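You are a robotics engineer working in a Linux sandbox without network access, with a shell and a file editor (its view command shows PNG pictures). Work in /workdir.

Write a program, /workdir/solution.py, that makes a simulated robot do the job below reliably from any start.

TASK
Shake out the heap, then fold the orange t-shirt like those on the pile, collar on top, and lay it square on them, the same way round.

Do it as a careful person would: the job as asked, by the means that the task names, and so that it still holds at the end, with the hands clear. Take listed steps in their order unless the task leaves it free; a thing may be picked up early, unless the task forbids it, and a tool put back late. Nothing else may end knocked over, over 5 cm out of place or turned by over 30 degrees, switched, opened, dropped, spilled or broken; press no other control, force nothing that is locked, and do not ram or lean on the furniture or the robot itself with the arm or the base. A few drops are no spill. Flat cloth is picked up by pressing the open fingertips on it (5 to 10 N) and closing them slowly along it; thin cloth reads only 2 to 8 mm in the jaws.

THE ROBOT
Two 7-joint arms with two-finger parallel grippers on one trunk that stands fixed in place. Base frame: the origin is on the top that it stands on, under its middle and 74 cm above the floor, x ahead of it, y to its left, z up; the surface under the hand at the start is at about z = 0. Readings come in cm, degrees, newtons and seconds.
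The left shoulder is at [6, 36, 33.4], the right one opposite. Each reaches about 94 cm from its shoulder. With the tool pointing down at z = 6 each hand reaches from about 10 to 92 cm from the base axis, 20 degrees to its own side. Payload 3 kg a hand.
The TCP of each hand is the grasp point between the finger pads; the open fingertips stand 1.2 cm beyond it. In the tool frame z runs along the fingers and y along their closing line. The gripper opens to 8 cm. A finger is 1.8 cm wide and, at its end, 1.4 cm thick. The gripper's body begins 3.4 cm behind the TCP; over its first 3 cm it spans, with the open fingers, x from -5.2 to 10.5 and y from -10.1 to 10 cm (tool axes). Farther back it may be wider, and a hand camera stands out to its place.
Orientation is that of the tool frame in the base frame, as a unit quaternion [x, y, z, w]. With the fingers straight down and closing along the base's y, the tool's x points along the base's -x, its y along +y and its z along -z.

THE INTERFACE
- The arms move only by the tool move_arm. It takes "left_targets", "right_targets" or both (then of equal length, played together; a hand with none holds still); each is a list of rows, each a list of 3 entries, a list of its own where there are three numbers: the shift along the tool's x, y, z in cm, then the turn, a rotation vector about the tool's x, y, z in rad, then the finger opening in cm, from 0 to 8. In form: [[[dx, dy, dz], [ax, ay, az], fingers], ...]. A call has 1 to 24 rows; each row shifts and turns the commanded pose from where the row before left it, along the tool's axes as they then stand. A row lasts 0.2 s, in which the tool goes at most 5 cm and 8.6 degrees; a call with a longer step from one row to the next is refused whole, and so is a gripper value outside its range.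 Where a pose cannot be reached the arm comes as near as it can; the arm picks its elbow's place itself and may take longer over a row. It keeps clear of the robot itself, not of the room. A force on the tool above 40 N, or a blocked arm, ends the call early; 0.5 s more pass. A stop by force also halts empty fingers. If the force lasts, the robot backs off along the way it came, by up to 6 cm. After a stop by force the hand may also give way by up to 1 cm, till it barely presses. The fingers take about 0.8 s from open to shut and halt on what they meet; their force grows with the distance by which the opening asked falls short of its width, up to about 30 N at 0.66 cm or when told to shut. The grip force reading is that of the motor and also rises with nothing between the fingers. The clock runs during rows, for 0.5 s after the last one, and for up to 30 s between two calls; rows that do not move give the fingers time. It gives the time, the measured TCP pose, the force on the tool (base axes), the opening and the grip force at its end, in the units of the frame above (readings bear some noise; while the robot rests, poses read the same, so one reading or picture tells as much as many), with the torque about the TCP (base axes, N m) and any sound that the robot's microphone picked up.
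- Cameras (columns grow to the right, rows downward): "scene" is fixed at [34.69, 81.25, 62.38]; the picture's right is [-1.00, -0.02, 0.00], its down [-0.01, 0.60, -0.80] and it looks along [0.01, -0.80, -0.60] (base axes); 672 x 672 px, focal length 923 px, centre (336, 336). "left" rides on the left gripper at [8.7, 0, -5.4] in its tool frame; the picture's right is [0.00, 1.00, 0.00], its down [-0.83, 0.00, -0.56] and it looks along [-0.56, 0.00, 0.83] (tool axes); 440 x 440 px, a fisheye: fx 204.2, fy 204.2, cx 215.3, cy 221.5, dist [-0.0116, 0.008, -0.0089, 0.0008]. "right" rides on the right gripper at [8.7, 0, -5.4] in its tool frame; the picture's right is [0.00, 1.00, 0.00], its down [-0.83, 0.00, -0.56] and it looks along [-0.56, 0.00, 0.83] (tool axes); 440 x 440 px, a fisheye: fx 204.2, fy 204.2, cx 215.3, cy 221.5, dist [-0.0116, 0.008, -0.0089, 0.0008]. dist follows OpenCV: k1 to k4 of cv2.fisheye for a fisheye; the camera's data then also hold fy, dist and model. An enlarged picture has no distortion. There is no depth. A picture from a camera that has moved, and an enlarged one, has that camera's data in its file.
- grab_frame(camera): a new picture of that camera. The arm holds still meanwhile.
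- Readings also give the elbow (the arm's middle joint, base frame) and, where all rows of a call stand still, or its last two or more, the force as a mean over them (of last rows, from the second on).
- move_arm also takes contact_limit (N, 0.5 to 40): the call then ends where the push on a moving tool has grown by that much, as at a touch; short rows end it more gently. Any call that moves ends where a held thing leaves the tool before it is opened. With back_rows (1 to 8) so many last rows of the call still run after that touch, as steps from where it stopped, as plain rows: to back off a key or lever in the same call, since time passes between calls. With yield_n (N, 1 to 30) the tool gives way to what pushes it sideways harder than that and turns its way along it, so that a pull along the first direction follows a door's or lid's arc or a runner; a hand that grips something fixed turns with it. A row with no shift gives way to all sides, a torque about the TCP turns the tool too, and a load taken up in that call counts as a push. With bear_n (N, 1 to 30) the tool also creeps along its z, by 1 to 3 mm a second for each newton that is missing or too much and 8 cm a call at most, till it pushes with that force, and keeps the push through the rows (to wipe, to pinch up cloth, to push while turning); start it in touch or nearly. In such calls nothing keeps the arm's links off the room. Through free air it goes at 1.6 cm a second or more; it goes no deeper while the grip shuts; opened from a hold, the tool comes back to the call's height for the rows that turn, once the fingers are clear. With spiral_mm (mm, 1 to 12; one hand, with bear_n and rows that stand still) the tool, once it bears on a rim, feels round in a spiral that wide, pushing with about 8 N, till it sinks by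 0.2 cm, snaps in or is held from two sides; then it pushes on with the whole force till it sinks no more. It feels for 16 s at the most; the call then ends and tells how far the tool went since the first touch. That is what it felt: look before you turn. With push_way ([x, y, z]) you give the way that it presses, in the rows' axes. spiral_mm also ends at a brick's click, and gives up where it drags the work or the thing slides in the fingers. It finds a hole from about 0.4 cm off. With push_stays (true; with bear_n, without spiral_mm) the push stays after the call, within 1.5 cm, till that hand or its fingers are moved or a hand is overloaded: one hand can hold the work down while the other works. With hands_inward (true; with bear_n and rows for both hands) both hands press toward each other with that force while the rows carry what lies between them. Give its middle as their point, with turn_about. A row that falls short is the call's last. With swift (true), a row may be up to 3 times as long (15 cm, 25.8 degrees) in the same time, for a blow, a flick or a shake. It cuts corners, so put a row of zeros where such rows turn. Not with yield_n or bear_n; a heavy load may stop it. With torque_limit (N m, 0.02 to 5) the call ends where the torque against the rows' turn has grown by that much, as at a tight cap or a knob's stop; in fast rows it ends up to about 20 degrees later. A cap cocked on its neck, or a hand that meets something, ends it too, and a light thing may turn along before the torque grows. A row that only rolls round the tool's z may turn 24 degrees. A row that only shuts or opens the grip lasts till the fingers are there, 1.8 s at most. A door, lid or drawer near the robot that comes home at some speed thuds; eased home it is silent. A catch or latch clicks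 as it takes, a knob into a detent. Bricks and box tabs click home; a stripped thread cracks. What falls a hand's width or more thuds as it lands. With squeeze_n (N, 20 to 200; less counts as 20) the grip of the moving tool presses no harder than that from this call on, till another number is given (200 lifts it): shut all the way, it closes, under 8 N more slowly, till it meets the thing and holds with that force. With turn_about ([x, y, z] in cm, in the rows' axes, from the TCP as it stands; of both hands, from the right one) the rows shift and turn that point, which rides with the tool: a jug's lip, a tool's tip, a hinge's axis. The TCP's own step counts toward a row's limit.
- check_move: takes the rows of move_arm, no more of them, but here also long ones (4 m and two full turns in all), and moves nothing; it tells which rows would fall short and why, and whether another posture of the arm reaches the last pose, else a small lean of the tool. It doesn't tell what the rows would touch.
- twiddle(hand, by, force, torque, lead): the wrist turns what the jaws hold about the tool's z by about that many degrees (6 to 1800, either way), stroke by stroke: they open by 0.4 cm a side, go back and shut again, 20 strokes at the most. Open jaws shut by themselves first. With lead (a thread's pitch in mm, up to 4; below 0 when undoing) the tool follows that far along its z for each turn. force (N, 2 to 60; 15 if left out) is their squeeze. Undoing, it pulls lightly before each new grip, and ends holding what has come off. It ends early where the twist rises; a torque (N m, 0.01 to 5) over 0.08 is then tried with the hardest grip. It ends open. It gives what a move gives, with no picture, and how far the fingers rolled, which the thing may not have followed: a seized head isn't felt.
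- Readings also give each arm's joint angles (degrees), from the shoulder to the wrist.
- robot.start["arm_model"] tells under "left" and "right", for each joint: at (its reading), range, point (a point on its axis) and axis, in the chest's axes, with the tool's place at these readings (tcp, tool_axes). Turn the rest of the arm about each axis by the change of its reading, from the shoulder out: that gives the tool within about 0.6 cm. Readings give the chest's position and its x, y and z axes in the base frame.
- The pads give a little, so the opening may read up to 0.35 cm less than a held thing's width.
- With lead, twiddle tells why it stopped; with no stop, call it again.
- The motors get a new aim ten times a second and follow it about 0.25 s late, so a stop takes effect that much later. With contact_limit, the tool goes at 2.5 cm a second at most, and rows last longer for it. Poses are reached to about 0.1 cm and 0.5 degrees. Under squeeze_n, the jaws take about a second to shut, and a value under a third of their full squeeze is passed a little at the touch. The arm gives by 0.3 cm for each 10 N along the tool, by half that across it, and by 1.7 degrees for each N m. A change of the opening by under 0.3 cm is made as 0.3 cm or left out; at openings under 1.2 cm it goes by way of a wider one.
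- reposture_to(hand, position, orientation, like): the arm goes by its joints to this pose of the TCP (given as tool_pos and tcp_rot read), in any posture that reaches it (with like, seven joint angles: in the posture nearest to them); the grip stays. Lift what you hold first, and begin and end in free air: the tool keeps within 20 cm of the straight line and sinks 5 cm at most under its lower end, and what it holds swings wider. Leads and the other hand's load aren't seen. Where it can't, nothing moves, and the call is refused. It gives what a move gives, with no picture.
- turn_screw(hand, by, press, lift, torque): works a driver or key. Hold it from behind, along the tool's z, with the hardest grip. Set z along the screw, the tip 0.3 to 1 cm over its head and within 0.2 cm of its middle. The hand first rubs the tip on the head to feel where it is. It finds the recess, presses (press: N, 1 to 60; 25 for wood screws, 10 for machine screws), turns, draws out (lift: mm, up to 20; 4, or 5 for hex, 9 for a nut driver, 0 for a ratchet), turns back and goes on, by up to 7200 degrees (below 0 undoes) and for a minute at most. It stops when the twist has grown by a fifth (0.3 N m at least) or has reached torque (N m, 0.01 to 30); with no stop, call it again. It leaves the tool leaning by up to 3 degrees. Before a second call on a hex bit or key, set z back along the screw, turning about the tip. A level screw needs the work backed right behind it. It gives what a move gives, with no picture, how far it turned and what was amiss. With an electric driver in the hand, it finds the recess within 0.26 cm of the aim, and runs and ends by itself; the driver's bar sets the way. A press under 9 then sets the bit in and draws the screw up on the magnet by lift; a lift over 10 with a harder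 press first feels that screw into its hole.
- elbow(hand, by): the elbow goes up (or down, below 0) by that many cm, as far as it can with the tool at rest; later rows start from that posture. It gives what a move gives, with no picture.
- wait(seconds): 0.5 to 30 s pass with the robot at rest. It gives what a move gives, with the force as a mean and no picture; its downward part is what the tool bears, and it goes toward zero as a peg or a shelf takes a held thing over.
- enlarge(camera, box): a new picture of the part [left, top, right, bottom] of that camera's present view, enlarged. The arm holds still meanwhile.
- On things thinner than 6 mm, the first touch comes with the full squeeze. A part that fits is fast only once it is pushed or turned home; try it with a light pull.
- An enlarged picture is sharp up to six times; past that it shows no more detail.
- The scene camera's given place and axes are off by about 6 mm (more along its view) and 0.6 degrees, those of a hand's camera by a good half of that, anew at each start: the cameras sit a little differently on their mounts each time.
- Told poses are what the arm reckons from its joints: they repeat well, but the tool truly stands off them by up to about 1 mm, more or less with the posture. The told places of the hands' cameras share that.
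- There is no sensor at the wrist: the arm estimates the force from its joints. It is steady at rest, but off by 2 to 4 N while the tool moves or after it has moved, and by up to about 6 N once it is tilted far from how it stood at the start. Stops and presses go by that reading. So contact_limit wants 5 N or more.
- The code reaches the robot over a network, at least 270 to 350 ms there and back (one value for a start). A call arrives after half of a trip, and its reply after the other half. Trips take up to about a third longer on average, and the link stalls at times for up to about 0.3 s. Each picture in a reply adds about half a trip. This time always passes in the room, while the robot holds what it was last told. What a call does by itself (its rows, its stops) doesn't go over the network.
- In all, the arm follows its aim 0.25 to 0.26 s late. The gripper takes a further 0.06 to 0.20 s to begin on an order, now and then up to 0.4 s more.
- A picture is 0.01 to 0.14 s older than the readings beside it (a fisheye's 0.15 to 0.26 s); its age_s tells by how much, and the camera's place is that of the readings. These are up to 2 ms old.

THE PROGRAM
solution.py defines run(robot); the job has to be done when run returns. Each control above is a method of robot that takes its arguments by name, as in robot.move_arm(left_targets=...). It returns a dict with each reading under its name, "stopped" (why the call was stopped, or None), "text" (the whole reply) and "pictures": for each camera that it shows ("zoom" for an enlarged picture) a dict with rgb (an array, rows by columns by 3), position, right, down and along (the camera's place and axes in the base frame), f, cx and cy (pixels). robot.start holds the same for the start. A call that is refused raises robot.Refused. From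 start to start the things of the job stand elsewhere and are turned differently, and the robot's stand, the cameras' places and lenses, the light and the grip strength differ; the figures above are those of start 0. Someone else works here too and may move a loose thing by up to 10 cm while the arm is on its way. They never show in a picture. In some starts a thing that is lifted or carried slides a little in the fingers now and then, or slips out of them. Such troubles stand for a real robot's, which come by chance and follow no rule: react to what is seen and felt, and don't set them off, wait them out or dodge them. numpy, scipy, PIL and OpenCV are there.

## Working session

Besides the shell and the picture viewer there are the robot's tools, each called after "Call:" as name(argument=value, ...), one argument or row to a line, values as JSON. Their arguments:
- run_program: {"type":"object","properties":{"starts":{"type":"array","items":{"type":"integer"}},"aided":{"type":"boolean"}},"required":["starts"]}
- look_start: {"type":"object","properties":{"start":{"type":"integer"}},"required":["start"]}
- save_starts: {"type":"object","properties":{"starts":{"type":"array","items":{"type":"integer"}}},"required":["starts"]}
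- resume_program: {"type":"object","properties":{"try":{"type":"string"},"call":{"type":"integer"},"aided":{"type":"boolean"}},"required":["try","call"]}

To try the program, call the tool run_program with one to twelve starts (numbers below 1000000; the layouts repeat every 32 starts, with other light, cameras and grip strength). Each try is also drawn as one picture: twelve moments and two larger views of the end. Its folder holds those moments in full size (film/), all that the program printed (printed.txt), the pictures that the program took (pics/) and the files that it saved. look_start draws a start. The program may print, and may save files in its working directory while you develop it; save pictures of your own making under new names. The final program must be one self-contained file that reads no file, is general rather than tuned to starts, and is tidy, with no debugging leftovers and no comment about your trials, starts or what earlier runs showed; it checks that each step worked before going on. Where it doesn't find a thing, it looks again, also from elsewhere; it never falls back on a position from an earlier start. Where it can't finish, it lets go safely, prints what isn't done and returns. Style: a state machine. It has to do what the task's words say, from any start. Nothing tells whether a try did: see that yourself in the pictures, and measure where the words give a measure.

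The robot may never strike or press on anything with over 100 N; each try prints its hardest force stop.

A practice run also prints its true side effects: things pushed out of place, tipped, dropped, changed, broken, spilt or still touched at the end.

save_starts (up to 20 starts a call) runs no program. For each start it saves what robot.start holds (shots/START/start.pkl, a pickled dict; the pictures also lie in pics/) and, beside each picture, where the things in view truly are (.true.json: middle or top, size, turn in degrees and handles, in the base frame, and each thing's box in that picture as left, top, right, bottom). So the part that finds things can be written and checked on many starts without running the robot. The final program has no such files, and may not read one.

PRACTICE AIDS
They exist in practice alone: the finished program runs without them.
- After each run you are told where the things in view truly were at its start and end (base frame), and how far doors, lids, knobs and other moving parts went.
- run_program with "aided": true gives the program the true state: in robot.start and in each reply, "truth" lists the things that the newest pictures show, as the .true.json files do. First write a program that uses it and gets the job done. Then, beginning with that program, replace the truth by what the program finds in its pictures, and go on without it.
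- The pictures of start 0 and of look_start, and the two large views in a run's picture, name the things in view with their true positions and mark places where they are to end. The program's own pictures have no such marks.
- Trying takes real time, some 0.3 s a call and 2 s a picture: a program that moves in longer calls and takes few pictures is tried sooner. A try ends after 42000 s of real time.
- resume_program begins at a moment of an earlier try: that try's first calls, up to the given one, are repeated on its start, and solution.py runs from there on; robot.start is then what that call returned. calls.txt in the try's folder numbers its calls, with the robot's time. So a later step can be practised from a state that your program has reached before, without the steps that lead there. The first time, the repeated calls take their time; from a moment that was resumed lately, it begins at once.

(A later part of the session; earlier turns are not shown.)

```bash
cd /workdir; cat src/c_motion.py
```

```text
# ---------------------------------------------------------------- moving

UPPER_ARM, FOREARM = 32.7, 39.3
FOREARM_KINK = 12.0     # between the forearm's own axis and the line from elbow to wrist
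WRIST_BEHIND_TCP = 20.7
WRIST_OFFSET = 8.8
# The gripper, its camera and the wrist as balls in the tool frame: x, y, z, radius. The first four lie on its axis.
HAND_BALLS = np.array(
    [(0, 0, 0, -2), (0, 0, -6.9, 3.3), (0, 0, -14, 5.2), (0, 0, -WRIST_BEHIND_TCP, 5.5), (0, 0, -25, 5)]
    + [(0, y, -6.9, 3.3) for y in (-7, -3.5, 3.5, 7)]
    + [(0, y, z, 1.2) for y in (-9.1, 9.1) for z in (-4.7, -9.2)]
    + [(8.5, 0, -5.6, 2.2), (9.7, 0, -4.8, 1.3), (5, 0, -8, 1.8), (-3.1, 0, -5.6, 2.2), (5, 0, -13.5, 4)], float)
# The forearm as balls: share of the way from its end to the elbow, offset toward the other arm, radius.
FOREARM_BALLS = np.array([(1, 0, 7), (0.65, 0, 6), (0.33, 5, 5), (0, 8, 5.2), (0, 0, 6)])
BALL_RADII = np.r_[HAND_BALLS[:, 3], FOREARM_BALLS[:, 2]]
# How far apart the balls of the two arms have to stay. The robot itself keeps each forearm's end off the other hand.
BALLS_APART = BALL_RADII[:, None] + BALL_RADII + 1.0
BALLS_APART[-1, :4] = BALLS_APART[:4, -1] = 17.0
# The ways the wrist may lean away from upright, in degrees toward x and toward y.
LEANS = np.array([(a, b) for a in range(-55, 56, 5) for b in range(-55, 56, 5) if np.hypot(a, b) <= 56], float)
LEAN_CHANGE_COSTS = (cdist(LEANS, LEANS) / 9) ** 2
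IMPOSSIBLE = 1000.0


def tilt(lean):
    return Rotation.from_rotvec(np.asarray(lean) @ [[0, 1, 0], [-1, 0, 0]], degrees=True).as_matrix()


def upright(yaw):
    """Tool axes for fingers pointing down; at yaw 0 they close along y, the camera toward the robot."""
    c, s = heading(yaw)
    return np.array([[-c, -s, 0], [-s, c, 0], [0, 0, -1]])


def attitude(yaw, lean):
    return tilt(lean) @ upright(yaw)


TILTS = tilt(LEANS)


def lean_allowance(axes, gap):
    """The shift that lets leaning jaws start as high as upright ones, and press their way down to the same place."""
    drop = float(np.abs(axes[2]) @ [0.9, gap / 2 + 1.4, 1.2]) - 1.2
    up = -axes[:, 2]
    return at(up[:2] * (1.2 + (0.55 + drop) / up[2]), drop)


@dataclass
class Aim:
    """Where a hand is to be. It leans as asked if there is room.

    With exact, it is about to pinch: its fingertips are to meet the cloth where those of upright jaws would.
    """
    place: np.ndarray
    yaw: float
    gap: float
    lean: tuple = (0.0, 0.0)
    exact: bool = False

    def to(self, place, **changes):
        return replace(self, place=np.asarray(place, float), **{"exact": False, **changes})

    def part_way(self, goal, share):
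        return replace(goal, place=self.place + share * (goal.place - self.place),
                       yaw=self.yaw + share * (goal.yaw - self.yaw),
                       gap=self.gap + share * (goal.gap - self.gap),
                       exact=goal.exact and (self.exact or share == 1))


@dataclass
class Room:
    """What the hands have to keep clear of. Until they are seen, the bounds lie close."""
    shoulders: dict
    wall: float = 48.0
    left: float = 52.0
    right: float = -58.0
    pile: Box = None
    pots: list = field(default_factory=list)

    def clearance(self, points):
        x, y, z = np.moveaxis(points, -1, 0)
        gaps = [z - 0.4, self.wall - x, y - self.right, np.maximum(self.left - y, z - RAILING_HEIGHT),
                np.hypot(x, y) - 5.5]
        gaps += [np.maximum(np.hypot(x - s[0], y - s[1]), z - s[2]) - 10.0 for s in self.shoulders.values()]
        gaps += [np.maximum(np.hypot(x - p[0], y - p[1]) - 6.5, z - POT_HEIGHT) for p in self.pots]
        if self.pile:
            beyond = np.abs(self.pile.local(points)) - vec(self.pile.length, self.pile.width) / 2
            gaps.append(np.maximum(np.maximum(beyond[..., 0], beyond[..., 1]) - 1.0, z - PILE_HEIGHT))
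        return reduce(np.minimum, gaps)

    def arm(self, hand, place, axes):
        """For one or many attitudes of a hand, with the elbow up: the centres of the arm's balls,
        how far the arm is stretched, and how far the wrist is bent down."""
        shoulder, fingers = self.shoulders[hand], axes[..., 2]
        wrist = place - WRIST_BEHIND_TCP * fingers
        offset = homeward = unit(square_to(fingers, shoulder - wrist))
        for _ in range(2):
            end = wrist + WRIST_OFFSET * offset
            stretch = np.linalg.norm(end - shoulder, axis=-1, keepdims=True)
            out = (end - shoulder) / stretch
            up = unit(square_to(out, vec(0, 0, 1)))
            dip = np.arccos(np.clip((FOREARM ** 2 + stretch ** 2 - UPPER_ARM ** 2) / (2 * FOREARM * stretch), -1, 1))
            to_elbow, along = (np.sin(a) * up - np.cos(a) * out for a in (dip, dip + np.radians(FOREARM_KINK)))
            slant = square_to(fingers, along)
            bend = np.sum(slant * homeward, -1, keepdims=True)
            offset = unit(slant + (np.abs(bend) - bend + 0.1) * homeward)
        ways = np.stack([FOREARM * to_elbow, SIDE[hand] * np.cross(offset, fingers)], -2)
        balls = np.concatenate([place + HAND_BALLS[:, :3] @ np.swapaxes(axes, -1, -2),
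                                (wrist + WRIST_OFFSET * offset)[..., None, :] + FOREARM_BALLS[:, :2] @ ways], -2)
        return balls, stretch[..., 0], np.degrees(np.arctan2(bend[..., 0], -np.sum(along * fingers, -1)))

    def strain(self, hand, step, other_axes=None):
        """For each lean of a hand, how bad it is at this step: too close to things, or near the arm's limits.

        While the other hand's axes are not settled, this one only goes half the way to make room for it.
        """
        aim, other, settled = step[hand], step[OTHER[hand]], other_axes is not None
        axes = TILTS @ upright(aim.yaw)
        balls, stretch, bend = self.arm(hand, aim.place, axes)
        other_balls = self.arm(OTHER[hand], other.place, other_axes if settled else attitude(other.yaw, other.lean))[0]
        apart = cdist(balls.reshape(-1, 3), other_balls).reshape(len(LEANS), *BALLS_APART.shape)
        apart = (apart - BALLS_APART).min((1, 2))
        room = np.minimum((self.clearance(balls) - BALL_RADII).min(1), apart if settled else np.inf)
        out = (aim.place - WRIST_BEHIND_TCP * axes[..., 2] - self.shoulders[hand])[:, :2]
        twist = SIDE[hand] * (aim.yaw - np.degrees(np.arctan2(out[:, 1], out[:, 0])))
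        slope = np.degrees(np.abs(np.arcsin(axes[:, 2, 1]) - np.arcsin(attitude(aim.yaw, aim.lean)[2, 1])))

        def over(value, limit, scale):
            return (np.maximum(value - limit, 0) / scale) ** 2

        cost = ((np.linalg.norm(LEANS - aim.lean, axis=1) / 20) ** 2 + over(-room, -1.6, 0.4)
                + over(-stretch, -28, 2.0) + over(stretch, 66.5, 0.8)
                + over(-np.linalg.norm(out, axis=1), -24, 2.5) + over(-bend, -28, 10.0)
                + over(np.abs(twist + 45), 140, 6.0) + aim.exact * over(slope, 0, 3.0) + over(-apart, -1.6, 6.0))
        return cost + IMPOSSIBLE * ((room < 0.3) | (stretch < 22.5) | (stretch > 70.3) | (np.abs(twist + 45) > 162))

    def effort(self, steps):
        """How hard these steps would be, the hands leaning as suits them best."""
        totals = []
        for step in steps:
            axes, costs = {}, {}
            for hand in ("left", "right", "left"):
                cost = self.strain(hand, step, axes.get(OTHER[hand]))
                costs[hand], axes[hand] = cost.min(), attitude(step[hand].yaw, LEANS[cost.argmin()])
            totals.append(sum(costs.values()))
            if totals[-1] >= IMPOSSIBLE:
                break
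        return max(totals) + 0.3 * np.mean(totals)


def smoothest_leans(costs, first_lean):
    """The run of leans with the least cost and change, and the worst cost on the way."""
    total = costs[0] + (np.linalg.norm(LEANS - first_lean, axis=1) / 9) ** 2
    came_from = []
    for cost in costs[1:]:
        options = LEAN_CHANGE_COSTS + total
        came_from.append(options.argmin(1))
        total = options[np.arange(len(LEANS)), came_from[-1]] + cost
    chosen = [total.argmin()]
    for back in reversed(came_from):
        chosen.insert(0, back[chosen[0]])
    return LEANS[chosen], max(cost[k] for cost, k in zip(costs, chosen))


class Arms:
    """Moves both hands along steps given in the base frame, and takes their pictures."""

    def __init__(self, robot):
        self.robot = robot
        self.readings = start = robot.start
        chest, chest_axes = np.array(start["chest position"]), np.array(start["chest axes"])
        self.room = Room({h: chest + np.array(start["arm_model"][h]["point"][1]) @ chest_axes for h in HANDS})
        self.aims = {h: Aim(self.place(h), 0.0, 8.0) for h in HANDS}
        self.adopt_readings()
        self.mounts = {h: self.in_tool_frame(h, start["pictures"][h]) for h in HANDS}

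    def place(self, hand):
        return np.array(self.readings[f"{hand}_tool_pos"])

    def axes(self, hand):
        return Rotation.from_quat(self.readings[f"{hand}_tcp_rot"]).as_matrix()

    def gap(self, hand):
        return self.readings[f"{hand}_finger_gap"]

    def lean(self, hand):
        up = -self.axes(hand)[:, 2]
        return unit(up[:2]) * np.degrees(np.arccos(np.clip(up[2], -1, 1)))

    def adopt_readings(self):
        """Takes the measured poses as the present aims."""
        for hand, aim in self.aims.items():
            turn = attitude(aim.yaw, self.lean(hand)).T @ self.axes(hand)
            self.aims[hand] = aim.to(self.place(hand), yaw=aim.yaw - bearing(turn[:, 0]))

    def in_tool_frame(self, hand, picture):
        mount = {key: value for key, value in picture.items() if key != "rgb"}
        mount["position"] = self.axes(hand).T @ (picture["position"] - self.place(hand))
        mount.update({key: self.axes(hand).T @ picture[key] for key in ("right", "down", "along")})
        return mount

    def camera(self, hand):
        camera = dict(self.mounts[hand])
        camera.update({key: self.axes(hand) @ camera[key] for key in ("position", "right", "down", "along")})
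        camera["position"] = camera["position"] + self.place(hand)
        return camera

    def picture(self, hand, places=None):
        """The hand camera's whole picture, or an enlargement that holds these places."""
        if places is not None:
            u, v = project(self.camera(hand), places)
            half = max(np.ptp(u), np.ptp(v)) / 2 + 4
            column, row = (u.min() + u.max()) / 2, (v.min() + v.max()) / 2
            box = np.round([column - half, row - half, column + half, row + half]).astype(int)
            if box.min() >= 0 and box.max() <= 440 and half < 150:
                return self.robot.enlarge(camera=hand, box=box.tolist())["pictures"]["zoom"]
        return self.robot.grab_frame(camera=hand)["pictures"][hand]

    def track(self, steps, speed):
        """Cuts the steps into rows. A step may give a number of rows under "rows"."""
        last, rows = dict(self.aims), []
        for step in steps:
            goal = {hand: step.get(hand, last[hand]) for hand in HANDS}
            need = max(max(np.linalg.norm(goal[h].place - last[h].place) / speed,
                           abs(goal[h].yaw - last[h].yaw) / max(2 * speed, 12)) for h in HANDS)
            count = max(step.get("rows", 1), int(np.ceil(need - 1e-6)))
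            rows += [{h: last[h].part_way(goal[h], (k + 1) / count) for h in HANDS} for k in range(count)]
            last = goal
        return rows

    def leans_for(self, hand, rows, other_axes):
        """One hand's tool axes for each row, and the worst cost on the way."""
        costs = [self.room.strain(hand, row, other_axes and other_axes[k]) for k, row in enumerate(rows)]
        # A hand that starts in a tight spot must still be able to leave it.
        for row, cost in zip(rows, costs):
            if cost.min() < IMPOSSIBLE or np.linalg.norm(row[hand].place - self.place(hand)) > 6:
                break
            cost -= IMPOSSIBLE
        leans, worst = smoothest_leans(costs, self.lean(hand))
        return [attitude(row[hand].yaw, lean) for row, lean in zip(rows, leans)], worst

    def plan(self, rows, hands):
        """Tool axes for each row of the moving hands, so that they keep clear of the room and each other."""
        for order in permutations(hands):
            axes, worst = {h: [self.axes(h)] * len(rows) for h in HANDS if h not in hands}, {}
            for hand in order + order[:-1]:
                axes[hand], worst[hand] = self.leans_for(hand, rows, axes.get(OTHER[hand]))
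            if max(worst.values()) < IMPOSSIBLE:
                return axes
        raise Trouble(f"the {max(worst, key=worst.get)} hand has no room for its next move")

    def move(self, steps, speed=4.6, keep_lean=False, **options):
        """Goes through the steps, each a dict of hand to Aim; speed is in cm a row."""
        hands = [hand for hand in HANDS if any(hand in step for step in steps)]
        rows = self.track(steps, speed)
        axes = {h: [self.axes(h)] * len(rows) for h in hands} if keep_lean else self.plan(rows, hands)
        poses = {h: [(self.place(h), self.axes(h), None)] for h in hands}
        longest_turn = np.radians(25.0 if "swift" in options else 8.4)
        for k, row in enumerate(rows):
            row.update({h: row[h].to(row[h].place + lean_allowance(axes[h][k], row[h].gap))
                        for h in hands if row[h].exact})
            turns = {h: Rotation.from_matrix(poses[h][-1][1].T @ axes[h][k]).as_rotvec() for h in hands}
            parts = max(1, int(np.ceil(max(np.linalg.norm(turn) for turn in turns.values()) / longest_turn)))
            for hand in hands:
                place, start_axes, _ = poses[hand][-1]
                poses[hand] += [(place + share * (row[hand].place - place),
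                                 start_axes @ Rotation.from_rotvec(share * turns[hand]).as_matrix(), row[hand].gap)
                                for share in np.arange(1, parts + 1) / parts]
        self.aims.update({hand: rows[-1][hand] for hand in hands})
        self.send(poses, options)
        short = max(np.linalg.norm(self.place(h) - self.aims[h].place) for h in hands)
        if "bear_n" in options or short > 1.5:
            self.adopt_readings()
        if short > 2.5 and "bear_n" not in options:
            raise Trouble("a hand did not get to its place")

    def send(self, poses, options):
        count = len(next(iter(poses.values()))) - 1
        for part in np.array_split(np.arange(count), -(-count // 24)):
            targets = {f"{hand}_targets": [
                [(run[k][1].T @ (run[k + 1][0] - run[k][0])).tolist(),
                 Rotation.from_matrix(run[k][1].T @ run[k + 1][1]).as_rotvec().tolist(), float(run[k + 1][2])]
                for k in part] for hand, run in poses.items()}
            try:
                self.readings = self.robot.move_arm(**targets, **options)
                reason = self.readings["stopped"]
            except self.robot.Refused as refusal:
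                reason = str(refusal)
            if reason:
                self.adopt_readings()
                raise Trouble(reason)

    def upper_arm_roll(self, hand):
        return abs(self.readings[f"{hand}_joint angles"][2])

    def raise_elbows(self):
        """Brings an arm that has wandered into a twisted posture back, its elbow up."""
        for hand in HANDS:
            shoulder = self.room.shoulders[hand]
            axis = unit(self.room.arm(hand, self.place(hand), self.axes(hand))[0][-1] - shoulder)
            spoke = square_to(axis, np.array(self.readings[f"{hand}_elbow"]) - shoulder)
            sunk = np.linalg.norm(spoke) * np.sqrt(1 - axis[2] ** 2) - spoke[2]
            joints, roll = np.array(self.readings[f"{hand}_joint angles"]), self.upper_arm_roll(hand)
            elbow_swing = UPPER_ARM * abs(heading(joints[1])[1]) * (1 - heading(roll / 2)[0])
            with suppress(self.robot.Refused):
                if roll > 25 and elbow_swing < 4 and self.place(hand)[2] > 30:
                    joints[[0, 1, 2, 4]] = -SIDE[hand] * bearing(axis), joints[1] * np.sign(90 - roll), 0, 0
                    self.readings = self.robot.reposture_to(hand=hand, position=self.place(hand).tolist(),
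                                                            orientation=self.readings[f"{hand}_tcp_rot"],
                                                            like=joints.tolist())
                elif sunk > 1.3:
                    self.readings = self.robot.elbow(hand=hand, by=float(sunk))

    def pinch(self, grips, drift=None, force=7.0):
        """Comes down open on the cloth, presses, and closes along it. Gives the thickness in each pair of jaws.

        drift shifts a hand while it closes, so that one finger moves less than the other.
        """
        self.move([{**{h: grip.to(grip.place + [0, 0, height], exact=height < 2) for h, grip in grips.items()},
                    "rows": rows} for height, rows in ((4.5, 1), (1.4, 1), (0, 2))])
        pressed = {h: self.aims[h] for h in grips}
        closing = [{h: replace(aim, gap=0.0) for h, aim in pressed.items()}]
        if drift:
            closing = [{**{h: aim.to(aim.place + at(share * drift[h], rise), gap=aim.gap * (1 - share))
                           for h, aim in pressed.items()}, "rows": rows}
                       for share, rise, rows in ((0.7, 0, 4), (1, 0.5, 2))]
        try:
            self.move([{**pressed, "rows": 7}, *closing], keep_lean=True, bear_n=force)
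        except Trouble:
            if max(self.gap(hand) for hand in grips) > 1.3:
                raise
        return {hand: self.gap(hand) for hand in grips}
```

```bash
cd /workdir; sed -n 1,300p src/d_task.py
```

```text
# ---------------------------------------------------------------- the job

PRESS_HEIGHT = 2.3
EDGE_BITE = 1.0         # how far inside an edge the open jaws are centred
EDGE_DRIFT = 1.6        # their shift while closing, which keeps the finger on the cloth still
HEM_MARGIN = 1.7        # how far above the hem the shirt's sides are taken to spread it
PILE_RIM = 0.7          # the lower shirts stand out of the top one by this much
TIME_FOR_FRESH_STARTS = 650.0
TIME_LIMIT = 1000.0
RELAY_HIDDEN = False


def closing_along(way):
    """The yaw at which the fingers close along this direction."""
    return bearing(way) - 90


def turns_of(yaws):
    """Every way round that the hands can be turned with their fingers closing along the same lines."""
    choices = [[wrapped(yaw, 180) + half_turn for half_turn in (-180, 0, 180)] for yaw in yaws.values()]
    return [dict(zip(yaws, choice)) for choice in product(*choices)]


def pair(x, y, z, span, yaws):
    """A step with the closed hands side by side, span apart."""
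    return {h: Aim(vec(x, y + SIDE[h] * span / 2, z), yaws[h], 0.0) for h in HANDS}


def arc(starts, ends, count, rise=0.75):
    """Steps that swing held cloth over a fold line, from the start aims to the end aims."""
    steps = []
    for angle in np.pi * np.arange(1, count + 1) / count:
        step = {}
        for hand, end in ends.items():
            chord = end.place - starts[hand].place
            place = starts[hand].place + chord * (1 - np.cos(angle)) / 2
            step[hand] = end.to(place + [0, 0, rise * np.linalg.norm(chord) / 2 * np.sin(angle)])
        steps.append(step)
    return steps


class Job:
    """The state machine: each state is a method that returns the next state's name.

    Every state that handles the shirt is followed by one that looks at the outcome and chooses the next.
    """
    LOOKING_STATES = ("survey", "inspect", "inspect_sides", "inspect_packet", "check")

    def __init__(self, robot):
        self.arms = Arms(robot)
        self.room = self.arms.room
        self.table_colours = {hand: PlanView(robot.start["pictures"][hand], 0, (22, 48, -10, 50)).table_colour
                              for hand in HANDS}
        self.start_picture = robot.start["pictures"]["right"]
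        self.shirt_near = vec(38, 28)
        self.shirt = self.ends = self.hem = self.spread = self.packet = self.handle = self.side = None
        self.history = []       # the steps carried out since the shirt was last hung up by one corner
        self.trail = []         # the way that the hands have come with the cloth
        self.last_look = "survey"
        self.troubles = 0
        self.left_to_do = "the shirt is not shaken out, folded or laid on the pile"

    # ------------------------------------------------------------ looking

    def view(self, hand, picture, height, box=None):
        box = box or (2, self.room.wall - 0.5, self.room.right + 0.5, self.room.left - 0.5)
        return PlanView(picture, height, box, self.table_colours[hand])

    def lookout(self, over):
        return Aim(vec(np.clip(over[0] + 4, 34, self.room.wall - 13), over[1], 38), 0.0, 8.0, (10.0, 0.0))

    def out_of_the_way(self, hand, ys):
        """Where a hand waits while the other one works at these distances to the left."""
        y = SIDE[hand] * max(np.max(SIDE[hand] * np.asarray(ys)) + 29, 20)
        return self.lookout((32, np.clip(y, self.room.right + 14, self.room.left - 4)))

    def go_look(self, hand, over):
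        """Takes one camera over a place, and the other hand out of its way."""
        y = np.clip(over[1], self.room.right + 16, self.room.left - 14)
        goal = {hand: self.lookout((over[0], y)), OTHER[hand]: self.out_of_the_way(OTHER[hand], y)}
        if any(np.linalg.norm(goal[h].place - self.arms.place(h)) > 3 or abs(self.arms.aims[h].yaw) > 5
               for h in HANDS):
            self.travel(goal)

    def travel(self, goal):
        """Moves empty hands through the air; when their ways cross, one after the other."""
        self.arms.raise_elbows()
        here = self.arms.aims
        clear = {h: here[h].to(at(here[h].place, max(here[h].place[2], 13))) for h in HANDS}
        over = {h: aim.to(at(aim.place, max(aim.place[2], 13))) for h, aim in goal.items()}
        routes = [[clear, over]]
        routes += [[clear, {first: over[first]}, over] for first in HANDS]
        routes += [[clear, {first: over[first].to(over[first].place + [0, 14 * SIDE[first], 8])},
                    {OTHER[first]: over[OTHER[first]]}, over] for first in HANDS]
        least = self.room.effort([clear, over])
        efforts = []
        for route in routes:
            efforts.append(self.room.effort(self.arms.track(route, 8.0)[1:]))
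            if efforts[-1] < least + 6:
                break
        self.arms.move(routes[int(np.argmin(efforts))])
        self.arms.raise_elbows()

    def orange_things(self, hand, picture, height):
        view = self.view(hand, picture, height)
        shapes = view.blobs(view.orange() | view.yellow(), 60)
        return [shape for shape in shapes
                if shape.area > 220 or all(np.linalg.norm(shape.centre - pot) > 9 for pot in self.room.pots)]

    def find_shirt(self, height=0.6):
        """The shirt's outline, seen from straight above."""
        places = [self.shirt_near, vec(36, 30), vec(36, 0), vec(36, -32), vec(56, 10)]
        centred = False
        while places:
            over = places.pop(0)
            hand = "left" if over[1] > -12 else "right"
            self.go_look(hand, over)
            shapes = self.orange_things(hand, self.arms.picture(hand), height)
            if not shapes:
                continue
            self.shirt_near = shapes[0].centre
            if not centred and np.linalg.norm(self.lookout(self.shirt_near).place - self.arms.place(hand)) > 7:
                places.insert(0, self.shirt_near)
                centred = True
                continue
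            rim = shapes[0].outline[::8]
            rim = rim + 2.5 * (rim - self.shirt_near) / np.linalg.norm(rim - self.shirt_near, axis=1)[:, None]
            picture = self.arms.picture(hand, np.c_[rim, np.full(len(rim), height)])
            self.shirt = (self.orange_things(hand, picture, height) or shapes)[0]
            return self.shirt
        raise Trouble("the orange shirt is nowhere to be seen")

    def find_pile(self):
        """Measures the pile and notes the pots beside it."""
        known = [self.room.pile.centre] if self.room.pile else []
        for over in known + [vec(34, -32), vec(50, -40), vec(30, -15), vec(36, 20)]:
            hand = "right" if over[1] < 10 else "left"
            self.go_look(hand, over)
            picture = self.arms.picture(hand)
            pile = find_pile(self.view(hand, picture, PILE_HEIGHT - 0.2))
            if pile:
                self.room.pile = pile
                tops = self.view(hand, picture, POT_HEIGHT - 2)
                self.room.pots = [shape.centre for shape in tops.blobs(tops.orange(), 50)
                                  if shape.area < 220 and shape.centre[1] < pile.centre[1]]
                return pile
        raise Trouble("the pile is nowhere to be seen")

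    def pile_edge(self, near=0.0, far=200.0):
        """How far to the left the pile reaches between these distances from the robot."""
        pile = self.room.pile
        side = np.array([pile.place(a * pile.length, b * pile.width)
                         for a in np.linspace(-0.52, 0.52, 15) for b in np.linspace(-0.5, 0.56, 9)])
        return max(side[(side[:, 0] > near) & (side[:, 0] < far), 1], default=-60.0)

    def off_the_pile(self, place, way):
        """The first place along this way where open fingers have room beside the pile, unless it lies on it."""
        pile = self.room.pile
        places = [place + step * way for step in range(5)]
        return next((p for p in places if pile.covers(p) or pile.excess(p) > 4), places[-1])

    def fold_line(self, side, down):
        """How far from the middle a side is folded. The lower half is a little narrower, to stay hidden."""
        narrowing = np.interp(down, [CUFF_DOWN, SHIRT_LENGTH], [0, 0.5]) + 0.3 * (side == "right")
        return (self.room.pile.width + PILE_RIM) / 2 - narrowing

    def lowest_grip(self, margin):
        """How far down the shirt its sides are taken: above a turned-back hem, and this far from the wall."""
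        length = self.spread.length
        return min(length - max(2.5, (SHIRT_LENGTH - length) / 2), self.room.wall - margin - self.spread.top[0])

    def edge(self, side, ideal, first, last):
        """Of the points between first and last that lie about farthest out on a side, the one nearest to ideal.

        All are distances down from the collar; the point comes as its distances down and out.
        """
        outline = self.shirt.outline
        down, aside = self.spread.local(outline)
        aside = np.where((down > first) & (down < last), SIDE[side] * aside, -100)
        by_the_pile = np.array([self.room.pile.excess(point) < 3.5 for point in outline])
        index = np.argmin(np.abs(down - ideal) - 0.5 * aside + 100 * (aside < aside.max() - 3) + 20 * by_the_pile)
        return down[index], aside[index]

    def cuff(self, side, down=CUFF_DOWN):
        return self.edge(side, down, 0, ARMPIT_DOWN)

    def overhangs(self, side, cuff_down=CUFF_DOWN):
        """Where to take the sleeve's part and the hem's part of a side, if they lie well beyond the fold line."""
        lowest = self.lowest_grip(5.0)
        points = [self.cuff(side, cuff_down), self.edge(side, lowest, ARMPIT_DOWN + 3, lowest + 0.3)]
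        return [(down, aside) for down, aside in points if aside > self.fold_line(side, down) + 2.0]

    # ------------------------------------------------------------ handling

    def with_idle_hand(self, plan):
        """A plan (a list of steps) completed by a waiting place for the hand that it doesn't use."""
        idle = {OTHER[h]: self.out_of_the_way(OTHER[h], [step[h].place[1] for step in plan])
                for h in plan[0] if OTHER[h] not in plan[0]}
        return [{**step, **idle} for step in plan]

    def easiest(self, plans, drawbacks=None):
        """The plan that strains the arms least; after trouble, the runners-up get their turn."""
        efforts = np.array([self.room.effort(self.with_idle_hand(plan)) for plan in plans])
        if not plans or efforts.min() >= IMPOSSIBLE:
            raise Trouble("the hands have no room to take the shirt there")
        efforts += [sum(abs(aim.yaw) for aim in plan[0].values()) / 200 for plan in plans]
        efforts += drawbacks or 0
        good = [index for index in np.argsort(efforts) if efforts[index] < efforts.min() + 10 + 20 * self.troubles]
        return plans[good[self.troubles % len(good)]]

    def take(self, plan, **options):
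        """Pinches the cloth at a plan's first step, and makes sure that every hand has some."""
        for hand in plan[0]:
            if self.arms.upper_arm_roll(hand) > 70:
                # There the upper arm stands upright, and can roll back without a swing of the elbow.
                self.go_look(hand, (32, -7 * SIDE[hand]))
        self.travel(self.with_idle_hand(plan)[0])
        gaps = self.arms.pinch(plan[0], **options)
        if min(gaps.values()) < 0.08:
            raise Trouble("a pinch came up empty")
        self.trail = [{h: self.arms.aims[h].to(self.arms.place(h) + [0, 0, 1]) for h in plan[0]}]

    def carry(self, steps, slack=1.5, **options):
        """Moves with the cloth held, to within slack of the last step, and makes sure that it is still held."""
        hands = list(self.trail[0])
        self.trail += [{h: step[h] for h in hands} for step in steps]
        try:
            self.arms.move(steps, **options)
        except Trouble:
            if any(np.linalg.norm(self.arms.place(h) - steps[-1][h].place) > slack for h in hands):
                raise
        if any(self.arms.gap(hand) < 0.05 for hand in hands):
            raise Trouble("the cloth slipped out of the fingers")

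    def let_go(self, hands, opening=3.0):
        """Opens the hands, draws the fingers out of the cloth, and lifts them."""
        arms, self.trail = self.arms, []
        arms.move([{**{h: arms.aims[h].to(arms.place(h) - back * arms.axes(h)[:, 2] + [0, 0, up], gap=opening)
                       for h in hands}, "rows": rows}
                   for back, up, rows in ((0.2, 0, 3), (0.6, 0, 2), (3, 0, 1), (3, 6, 2))], keep_lean=True)

    def shake(self):
        held = {hand: self.arms.aims[hand] for hand in self.trail[0]}
        jerks = [{h: aim.to(aim.place - [0, 0, dip]) for h, aim in held.items()} for dip in (9, 9, 0, 0) * 2]
        self.arms.move(jerks, speed=12.0, keep_lean=True, swift=True)

    def start_afresh(self, handle):
        """Has the shirt hung up again by the corner near this place."""
        self.handle = handle
        self.left_to_do = "the shirt is not folded or laid on the pile"
        return "hang"

    # ------------------------------------------------------------ states: shaking out

    def survey(self):
        """Finds the walls, the table's edge and the pile."""
        self.arms.move([{h: aim.to(at(aim.place, 38)) for h, aim in self.arms.aims.items()}], keep_lean=True)
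        x, y, _ = self.start_picture["position"]
        self.room.wall = table_end(self.view("right", self.start_picture, 0, (x - 5, 110, y - 15, y + 15)),
                                   0, 1) or self.room.wall
        self.go_look("right", (32, -30))
        left, right = (self.arms.picture(hand) for hand in HANDS)
        self.room.wall = table_end(self.view("right", right, 0, (25, 110, -22, 8)), 0, 1) or self.room.wall
        self.room.left = table_end(self.view("left", left, 0, (16, 45, 20, 100)), 1, 1) or self.room.left
        self.room.right = -100.0
        beyond_pile = self.find_pile().corners()[:, 1].min() - 3
        self.room.right = table_end(self.view("right", right, 0, (14, 45, -100, beyond_pile)), 1, -1) or -60.0
        shapes = self.orange_things("left", left, 3.0)
        if shapes:
            self.shirt_near = shapes[0].centre
        return "inspect"

    def inspect(self):
        """Looks how the shirt lies, and chooses what brings it nearer to lying open."""
        shirt = self.find_shirt()
        if not self.history:
            return "hang"
        self.hem = next((hem for hem in find_hems(shirt) if hem.error < 5.0), None)
        if self.hem:
            return "turn_over"
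        self.ends = far_ends(shirt) if self.history[-1] == "hang" else next_ends(shirt)
        if np.linalg.norm(self.ends[0] - self.ends[1]) > 30 and self.history.count("shake_open") < 4:
            return "shake_open"
        return self.start_afresh(far_ends(shirt)[0])

    def hang(self):
        """Lifts the shirt by one corner, shakes it, and draws it out along the table."""
        x, end = min(38.0, self.room.wall - 19), max(-18.0, self.pile_edge(20, 48) + 7)
        corners = flaps(self.shirt)
        if self.handle is not None:
            corners.sort(key=lambda flap: np.linalg.norm(flap[0] - self.handle))
        plans, drawbacks = [], []
        for rank, (corner, along, inward) in enumerate(corners[:3]):
            grip = corner + 2.3 * along + 1.3 * inward
            height = PRESS_HEIGHT + 1.0 * bool(self.history) + PILE_HEIGHT * self.room.pile.covers(grip)
            above = np.maximum(grip + 8 * unit(self.shirt.centre - corner), [32, -100])
            turn = wrapped(90 - bearing(self.shirt.centre - corner))
            for hand, share in product(HANDS, (1, 0)):
                for yaws in turns_of({hand: closing_along(along)}):
```

```bash
cd /workdir; sed -n 300,620p src/d_task.py
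```

```text
                for yaws in turns_of({hand: closing_along(along)}):
                    first, last = yaws[hand], yaws[hand] + share * turn
                    plans.append([{hand: Aim(at(grip, height), first, 3.0, tuple(-15 * inward), exact=True)},
                                  {hand: Aim(at(grip, 22), first, 0.0)}, {hand: Aim(at(above, 55), last, 0.0)},
                                  {hand: Aim(vec(x, end + 36, 57), last, 0.0)}, {hand: Aim(vec(x, end, 3), last, 0.0)}])
                    drawbacks.append(30 * rank + 6 * (1 - share))
        plan = self.easiest(plans, drawbacks)
        hanging, drawn_out = plan[-2:]
        self.take(plan)
        self.history, self.handle = [], None
        self.carry(plan[1:-1])
        self.shake()
        self.carry([{h: aim.to(aim.place + [0, 2, -12]) for h, aim in hanging.items()},
                    {h: aim.to(aim.place + [0, 2, 6]) for h, aim in drawn_out.items()}, drawn_out])
        self.let_go(drawn_out)
        self.shirt_near = vec(x, end + 22)
        return "inspect"

    def shake_open(self):
        """Holds the shirt up by two ends, shakes it open, and lays it down away from the robot."""
        ends = dict(zip(HANDS, self.ends))
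        inward = {h: self.shirt.inward(ends[h]) for h in HANDS}
        grips = {h: self.off_the_pile(ends[h] + 2.4 * inward[h], inward[h]) for h in HANDS}
        # Close to the wall, there is room only for the gripper's narrow side.
        closing = {h: bearing(inward[h]) if grips[h][0] < self.room.wall - 9.5 else 0.0 for h in HANDS}
        span = min(np.linalg.norm(grips["left"] - grips["right"]) + 0.5, SLEEVE_SPAN - 3)
        turns = {h: wrapped(-SIDE[h] * 90 - bearing(inward[h])) for h in HANDS}
        y = max(0.0, self.pile_edge() + 22)
        far = min(60.0, self.room.wall - 11)

        def plan_for(yaws, share, near):
            after = {h: yaws[h] + share * turns[h] for h in HANDS}
            lay = [(max(near + 5, 32), 50), (near, 35), (far, max(near + 33 - far, 7)), (far, 7)]
            return ([{h: Aim(at(grips[h], PRESS_HEIGHT), yaws[h], 4.0, exact=True) for h in HANDS}]
                    + [pair(x, y, z, span, after) for x, z in lay])

        choices = list(product(turns_of(closing), (1, 0.4), (0, 3, 6)))
        plan = self.easiest([plan_for(yaws, share, np.clip(far - 24, 18, 31) + more) for yaws, share, more in choices],
                            [20 * (1 - share) + 3 * more for _, share, more in choices])
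        self.take(plan)
        self.carry([{h: aim.to(at(aim.place, 20), gap=0.0) for h, aim in plan[0].items()}, plan[1]])
        self.shake()
        self.carry(plan[2:])
        self.let_go(HANDS)
        self.shirt_near = vec((plan[2]["left"].place[0] + far) / 2 + 2, y)
        return "inspect"

    def turn_over(self):
        """Shakes the shirt by its sides at the hem, and spreads it back up with the collar toward the robot."""
        hem, outline = self.hem, self.shirt.outline
        outward = {h: SIDE[h] * leftward(left_of(hem.up)) for h in HANDS}
        grips = {}
        for hand in HANDS:
            beside = hem.middle + HEM_MARGIN * hem.up + (hem.width / 2 + 1) * outward[hand]
            grips[hand] = outline[np.argmin(np.linalg.norm(outline - beside, axis=1))] - EDGE_BITE * outward[hand]
        span = np.linalg.norm(grips["left"] - grips["right"]) - 2 * EDGE_DRIFT + 0.6
        turn = wrapped(90 - bearing(outward["left"]))
        # The hands swivel with the held corners, first into the hanging cloth's plane, so that these don't twist.
        swivels = (90, 180) if hem.up[0] > 0 else (-90, 0)
        hang = hem.length - HEM_MARGIN - 0.5
        far = min(max(self.room.wall - 9, 49), self.room.wall - 4.3, 60)

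        def plan_for(yaws, share, near):
            hanging, laid = ({h: yaws[h] + turn + SIDE[h] * share * swivel for h in HANDS} for swivel in swivels)
            y = max(0.0, self.pile_edge() + 20, self.pile_edge(near + 8, near + 32) + 27)
            # The collar swings in, and touches down while the hands are already drawing away.
            swing = [(18, 12), (18, 8), (0, 3), (0, 2.5), (7.5, -0.5), (14, -6)]
            # What there is no room for is turned back at the hem.
            spare = max(near - 2 + hang - far, 0)
            return ([{h: Aim(at(grips[h], PRESS_HEIGHT), yaws[h], 3.5, exact=True) for h in HANDS}]
                    + [pair(near + x, y, hang + z, span, hanging) for x, z in swing]
                    + [pair(far, y, 3.0 + spare, span, laid), pair(far - max(spare - 3, 0), y, 2.6, span, laid)])

        choices = list(product(turns_of(dict.fromkeys(HANDS, closing_along(outward["left"]))), (1, 0.75, 0),
                               (0, 1.5, 3, 5, 8)))
        plan = self.easiest([plan_for(yaws, share, max(9.0, far - hang - 8) + more) for yaws, share, more in choices],
                            [40 * (1 - share) + 5 * more for _, share, more in choices])
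        self.take(plan, drift={h: -EDGE_DRIFT * outward[h] for h in HANDS})
        self.carry([{h: aim.to(at(self.arms.place(h)[:2] + 6 * hem.up, 22), gap=0.0,
                               yaw=(aim.yaw + plan[1][h].yaw) / 2) for h, aim in plan[0].items()}, plan[1]])
        self.shake()
        self.carry([plan[2], {**plan[2], "rows": 2}])
        self.carry(plan[3:], speed=9.5, swift=True)
        self.let_go(HANDS)
        self.spread = Spread(np.mean([plan[-2][h].place[:2] for h in HANDS], 0) - [hang, 0], vec(1, 0))
        self.shirt_near = self.spread.place(SHIRT_LENGTH / 2, 0)
        self.left_to_do = "the shirt is not folded or laid on the pile"
        return "inspect_sides"

    # ------------------------------------------------------------ states: folding

    def inspect_sides(self):
        """Looks at the shirt lying back up, and chooses whether to lay it anew or what to fold."""
        since_laid = list(takewhile(lambda step: step != "turn_over", self.history[::-1]))
        folds = {side: since_laid.count(f"fold_side {side}") for side in HANDS}
        shirt = self.find_shirt(0.6 + 0.15 * sum(map(bool, folds.values())))
        reach = {side: self.fold_line(side, SHIRT_LENGTH) if folds[side] else SHIRT_HALF_WIDTH - 0.5 for side in HANDS}
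        self.spread = spread = fit_spread(shirt, self.spread, (reach["left"] - reach["right"]) / 2)
        self.shirt_near = spread.place(spread.length / 2, 0)
        if find_sun(shirt) is not None and not since_laid:
            return self.start_afresh(spread.place(CUFF_DOWN, CUFF_ASIDE))
        if spread.length < 30 or abs(bearing(spread.down)) > 20 or self.troubles > 3:
            return self.start_afresh(spread.place(CUFF_DOWN, -CUFF_ASIDE))
        hidden = min(self.cuff(side)[1] for side in HANDS) < SHIRT_HALF_WIDTH + 3
        askew = not spread.collar_shows or abs(bearing(spread.down)) > 9 or (RELAY_HIDDEN and hidden)
        if askew and not since_laid and self.history.count("turn_over") < 3:
            length = min(spread.length, self.room.wall - 3 - spread.top[0])
            self.hem = Hem(spread.place(length, 0), -spread.down, 2 * SHIRT_HALF_WIDTH, length=max(length, 41))
            return "turn_over"
        for self.side in HANDS:
            if self.overhangs(self.side) and folds[self.side] < 3:
                return "fold_side"
        return "fold_hem"

    def fold_side(self):
        """Folds what lies beyond one side's fold line onto the back, one hand at the cuff and one at the hem."""
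        spread, way = self.spread, SIDE[self.side]

        def plan_for(points, yaws):
            grips, ends = {}, {}
            for hand, (down, aside) in points.items():
                line = self.fold_line(self.side, down)
                end = min(2 * line - (aside - EDGE_BITE - EDGE_DRIFT), line - 3)
                grips[hand] = Aim(at(spread.place(down, way * (aside - EDGE_BITE)), PRESS_HEIGHT), yaws[hand], 3.5,
                                  exact=True)
                ends[hand] = Aim(at(spread.place(down, way * end), 2.8 - 0.2 * way), yaws[hand], 0.0)
            return [grips, ends]

        plans, drawbacks = [], []
        for higher in (0, 2.5):
            points = self.overhangs(self.side, CUFF_DOWN - higher)
            for hands in [("left",), ("right",), *permutations(HANDS)][:2 * len(points)]:
                for yaws in turns_of(dict.fromkeys(hands, bearing(spread.down))):
                    plans.append(plan_for(dict(zip(hands, points)), yaws))
                    drawbacks.append(2 * higher + 60 * (len(points) - len(hands)))
        plan = self.easiest(plans, drawbacks)
        self.take(plan, drift=dict.fromkeys(plan[0], -EDGE_DRIFT * way * left_of(spread.down)))
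        self.carry(arc(self.arms.aims, plan[1], 8))
        self.let_go(plan[0])
        return "inspect_sides"

    def fold_hem(self):
        """Takes the strip by its two folded edges near the hem, and folds the lower half up over the back."""
        spread = self.spread
        outward = {h: SIDE[h] * left_of(spread.down) for h in HANDS}

        def drifts(yaw):
            closing = heading(yaw + 90)
            return {h: -closing * np.sign(closing @ outward[h]) for h in HANDS}

        def plan_for(yaws, down):
            edges = {h: self.edge(h, down, down - 1, down + 1)[1] for h in HANDS}
            drift = drifts(yaws["left"])
            end_down = 2 * self.room.pile.length + 6.6 - down
            end_aside = min(sum(edges.values()), self.room.pile.width) / 2 - 1.4
            return [{h: Aim(at(spread.place(down - drift[h] @ spread.down, SIDE[h] * (edges[h] - 1.0)), 2.7), yaws[h],
                            3.5, tuple(10 * outward[h]), exact=True) for h in HANDS},
                    {h: Aim(at(spread.place(end_down, SIDE[h] * end_aside), 4.2), yaws[h], 0.0,
                            tuple(10 * outward[h] + 15 * spread.down)) for h in HANDS}]

        lowest = min(spread.length - 2.8, self.room.wall - 5.5 - spread.top[0])
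        choices = [(yaws, less) for skew, less in product((-42, 42, -28, 28), (0, 1.5, 3, 4.5))
                   for yaws in turns_of(dict.fromkeys(HANDS, bearing(spread.down) + skew))]
        plan = self.easiest([plan_for(yaws, lowest - less) for yaws, less in choices],
                            [3 * less for _, less in choices])
        self.take(plan, drift=drifts(plan[0]["left"].yaw))
        self.carry(arc(self.arms.aims, plan[1], 14), speed=4.0)
        self.let_go(HANDS, 2.5)
        self.shirt_near = spread.place(self.room.pile.length / 2, 0)
        self.left_to_do = "the shirt is folded but not laid on the pile"
        return "inspect_packet"

    # ------------------------------------------------------------ states: laying it on the pile

    def inspect_packet(self):
        """Measures the pile once more, and the folded shirt lying face down."""
        with suppress(Trouble):
            self.find_pile()
        pile, shirt = self.room.pile, self.find_shirt(1.3)
        self.packet = packet = box_around(shirt, -self.spread.down)
        if pile.covers(packet.centre):
            return "check"
        if packet.length > 30 and self.history.count("fold_hem") < 3:
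            return "inspect_sides"
        if (abs(packet.length - pile.length - PILE_RIM) < 3.5 and abs(packet.width - pile.width) < 4
                and packet.excess(shirt.outline) < 4 and self.troubles <= 3):
            return "stack"
        return self.start_afresh(packet.place(packet.length / 2, packet.width / 2))

    def stack(self):
        """Lifts the folded shirt by its fold, and lays it on the pile collar first, which turns its front up."""
        packet, pile = self.packet, self.room.pile
        floor = PILE_HEIGHT * pile.covers(packet.centre)
        span, hang, splay = np.clip(packet.width - 3, 13.4, 15), packet.length - 0.5, 8
        fold, across = packet.place(1.6 - packet.length / 2, 0), leftward(left_of(packet.forward))
        turn = wrapped(bearing(pile.forward) - bearing(packet.forward), 180)

        def over_pile(ahead, z, yaws):
            places = {h: pile.place(ahead - pile.length / 2, SIDE[h] * (span / 2 + 0.2)) for h in HANDS}
            reach = np.linalg.norm(places["left"] - self.room.shoulders["left"][:2])
            cramped = max(places["left"][0] - self.room.wall + 8, places["right"][0] - self.room.wall + 8,
                          1.3 * (reach - 88), 0)
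            return {h: Aim(at(places[h] - cramped * pile.forward, PILE_HEIGHT + z), yaws[h] + turn, 0.0,
                           tuple(splay * SIDE[h] * left_of(pile.forward))) for h in HANDS}

        def plan_for(yaws, early):
            grips = {h: Aim(at(fold + SIDE[h] * span / 2 * across, floor + 2.8), yaws[h], 6.0,
                            tuple(splay * SIDE[h] * across - (5 if floor else 10) * packet.forward), exact=True)
                     for h in HANDS}
            lift = [{h: aim.to(at(aim.place[:2] + back * packet.forward + 0.2 * SIDE[h] * across, z), gap=0.0,
                               lean=tuple(splay * SIDE[h] * across)) for h, aim in grips.items()}
                    for back, z in ((4, floor + 10), (9, floor + 19), (6, PILE_HEIGHT + hang + 3))]
            lay = [(hang + 2.5, hang + 3), (hang + 1.5, hang + 0.3), (hang - 2.5, hang - 2.2), (hang - 9, hang - 9),
                   (6.2 + early, 5.6 + early), (3.4 + early, 3.2 + early)]
            return [grips] + lift + [over_pile(ahead, z, yaws) for ahead, z in lay]

        choices = list(product(turns_of(dict.fromkeys(HANDS, closing_along(packet.forward))), (0, 1.3, 2.6, 4)))
        plan = self.easiest([plan_for(*choice) for choice in choices], [5 * early for _, early in choices])
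        self.take(plan, drift=dict.fromkeys(HANDS, 2.6 * packet.forward), force=9.0)
        self.carry(plan[1:5], speed=4.0)
        self.carry(plan[5:], slack=4.0, speed=3.0)
        self.shirt_near, self.last_look = pile.centre, "check"
        self.let_go(HANDS, 3.5)
        return "check"

    def check(self):
        """Compares the laid shirt with the pile under it."""
        pile = self.room.pile
        shirt = self.find_shirt(PILE_HEIGHT + 1.8)
        self.packet = laid = box_around(shirt, pile.forward)
        sizes = vec(laid.length - pile.length, laid.width - pile.width) - PILE_RIM
        edges = np.abs(pile.local(laid.centre)) + np.abs(sizes) / 2
        askew = abs(wrapped(bearing(laid.forward) - bearing(pile.forward)))
        # The print lies at its place only if the front is smooth and the collar is neither bent down nor aside.
        sun = find_sun(shirt)
        smooth = sun is not None and np.abs(laid.local(sun) - [laid.length / 2 - SUN_DOWN, 0]).max() < 1.6
        neat = smooth and np.abs(sizes).max() < 1.9 and laid.excess(shirt.outline) < 1.5
        if neat and edges.max() < 2.0 and askew < 8:
            self.left_to_do = None
            return "done"
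        self.left_to_do = "the shirt does not lie neat and square on the pile"
        if neat and self.history.count("stack") < 3:
            return "stack"
        if self.arms.readings["time_s"] > TIME_FOR_FRESH_STARTS:
            return "done"
        return self.start_afresh(laid.place(laid.length / 2, -laid.width / 2))

    # ------------------------------------------------------------ states: trouble

    def recover(self):
        """Takes whatever is still held back the way it came, lets go, and has the shirt looked at again."""
        trail, self.trail = self.trail, []
        if trail and any(self.arms.gap(hand) > 0.05 for hand in trail[0]):
            reached = np.argmin([sum(np.linalg.norm(aim.place - self.arms.place(h)) for h, aim in step.items())
                                 for step in trail])
            self.arms.move(trail[max(reached - 1, 0)::-1])
        busy = [hand for hand in HANDS if self.arms.gap(hand) < 2.5 or self.arms.place(hand)[2] < 10]
        if busy:
            self.arms.move([{h: self.arms.aims[h].to(self.arms.place(h) + [0, 0, 1]) for h in busy}], keep_lean=True)
            self.let_go(busy)
        return self.last_look

    def give_up(self):
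        """Opens the hands where they are and lifts them clear."""
        for hand in HANDS:
            with suppress(Trouble):
                self.let_go([hand])
        return "done"

    def run(self, state="survey"):
        while state != "done":
            if state in self.LOOKING_STATES:
                self.last_look = state
                if self.troubles > 12 or (self.arms.readings["time_s"] > TIME_LIMIT and state != "check"):
                    state = "give_up"
            try:
                following = getattr(self, state)()
                if state not in self.LOOKING_STATES and state != "recover":
                    self.history.append(f"{state} {self.side}" if state == "fold_side" else state)
                    self.troubles = 0
            except Trouble as trouble:
                print(f"{state}: {trouble}")
                self.troubles += 1
                following = "recover" if self.troubles <= 14 else "give_up"
            state = following
        print(f"Not done: {self.left_to_do}." if self.left_to_do else "The shirt lies folded on the pile.")


def run(robot):
    Job(robot).run()
```

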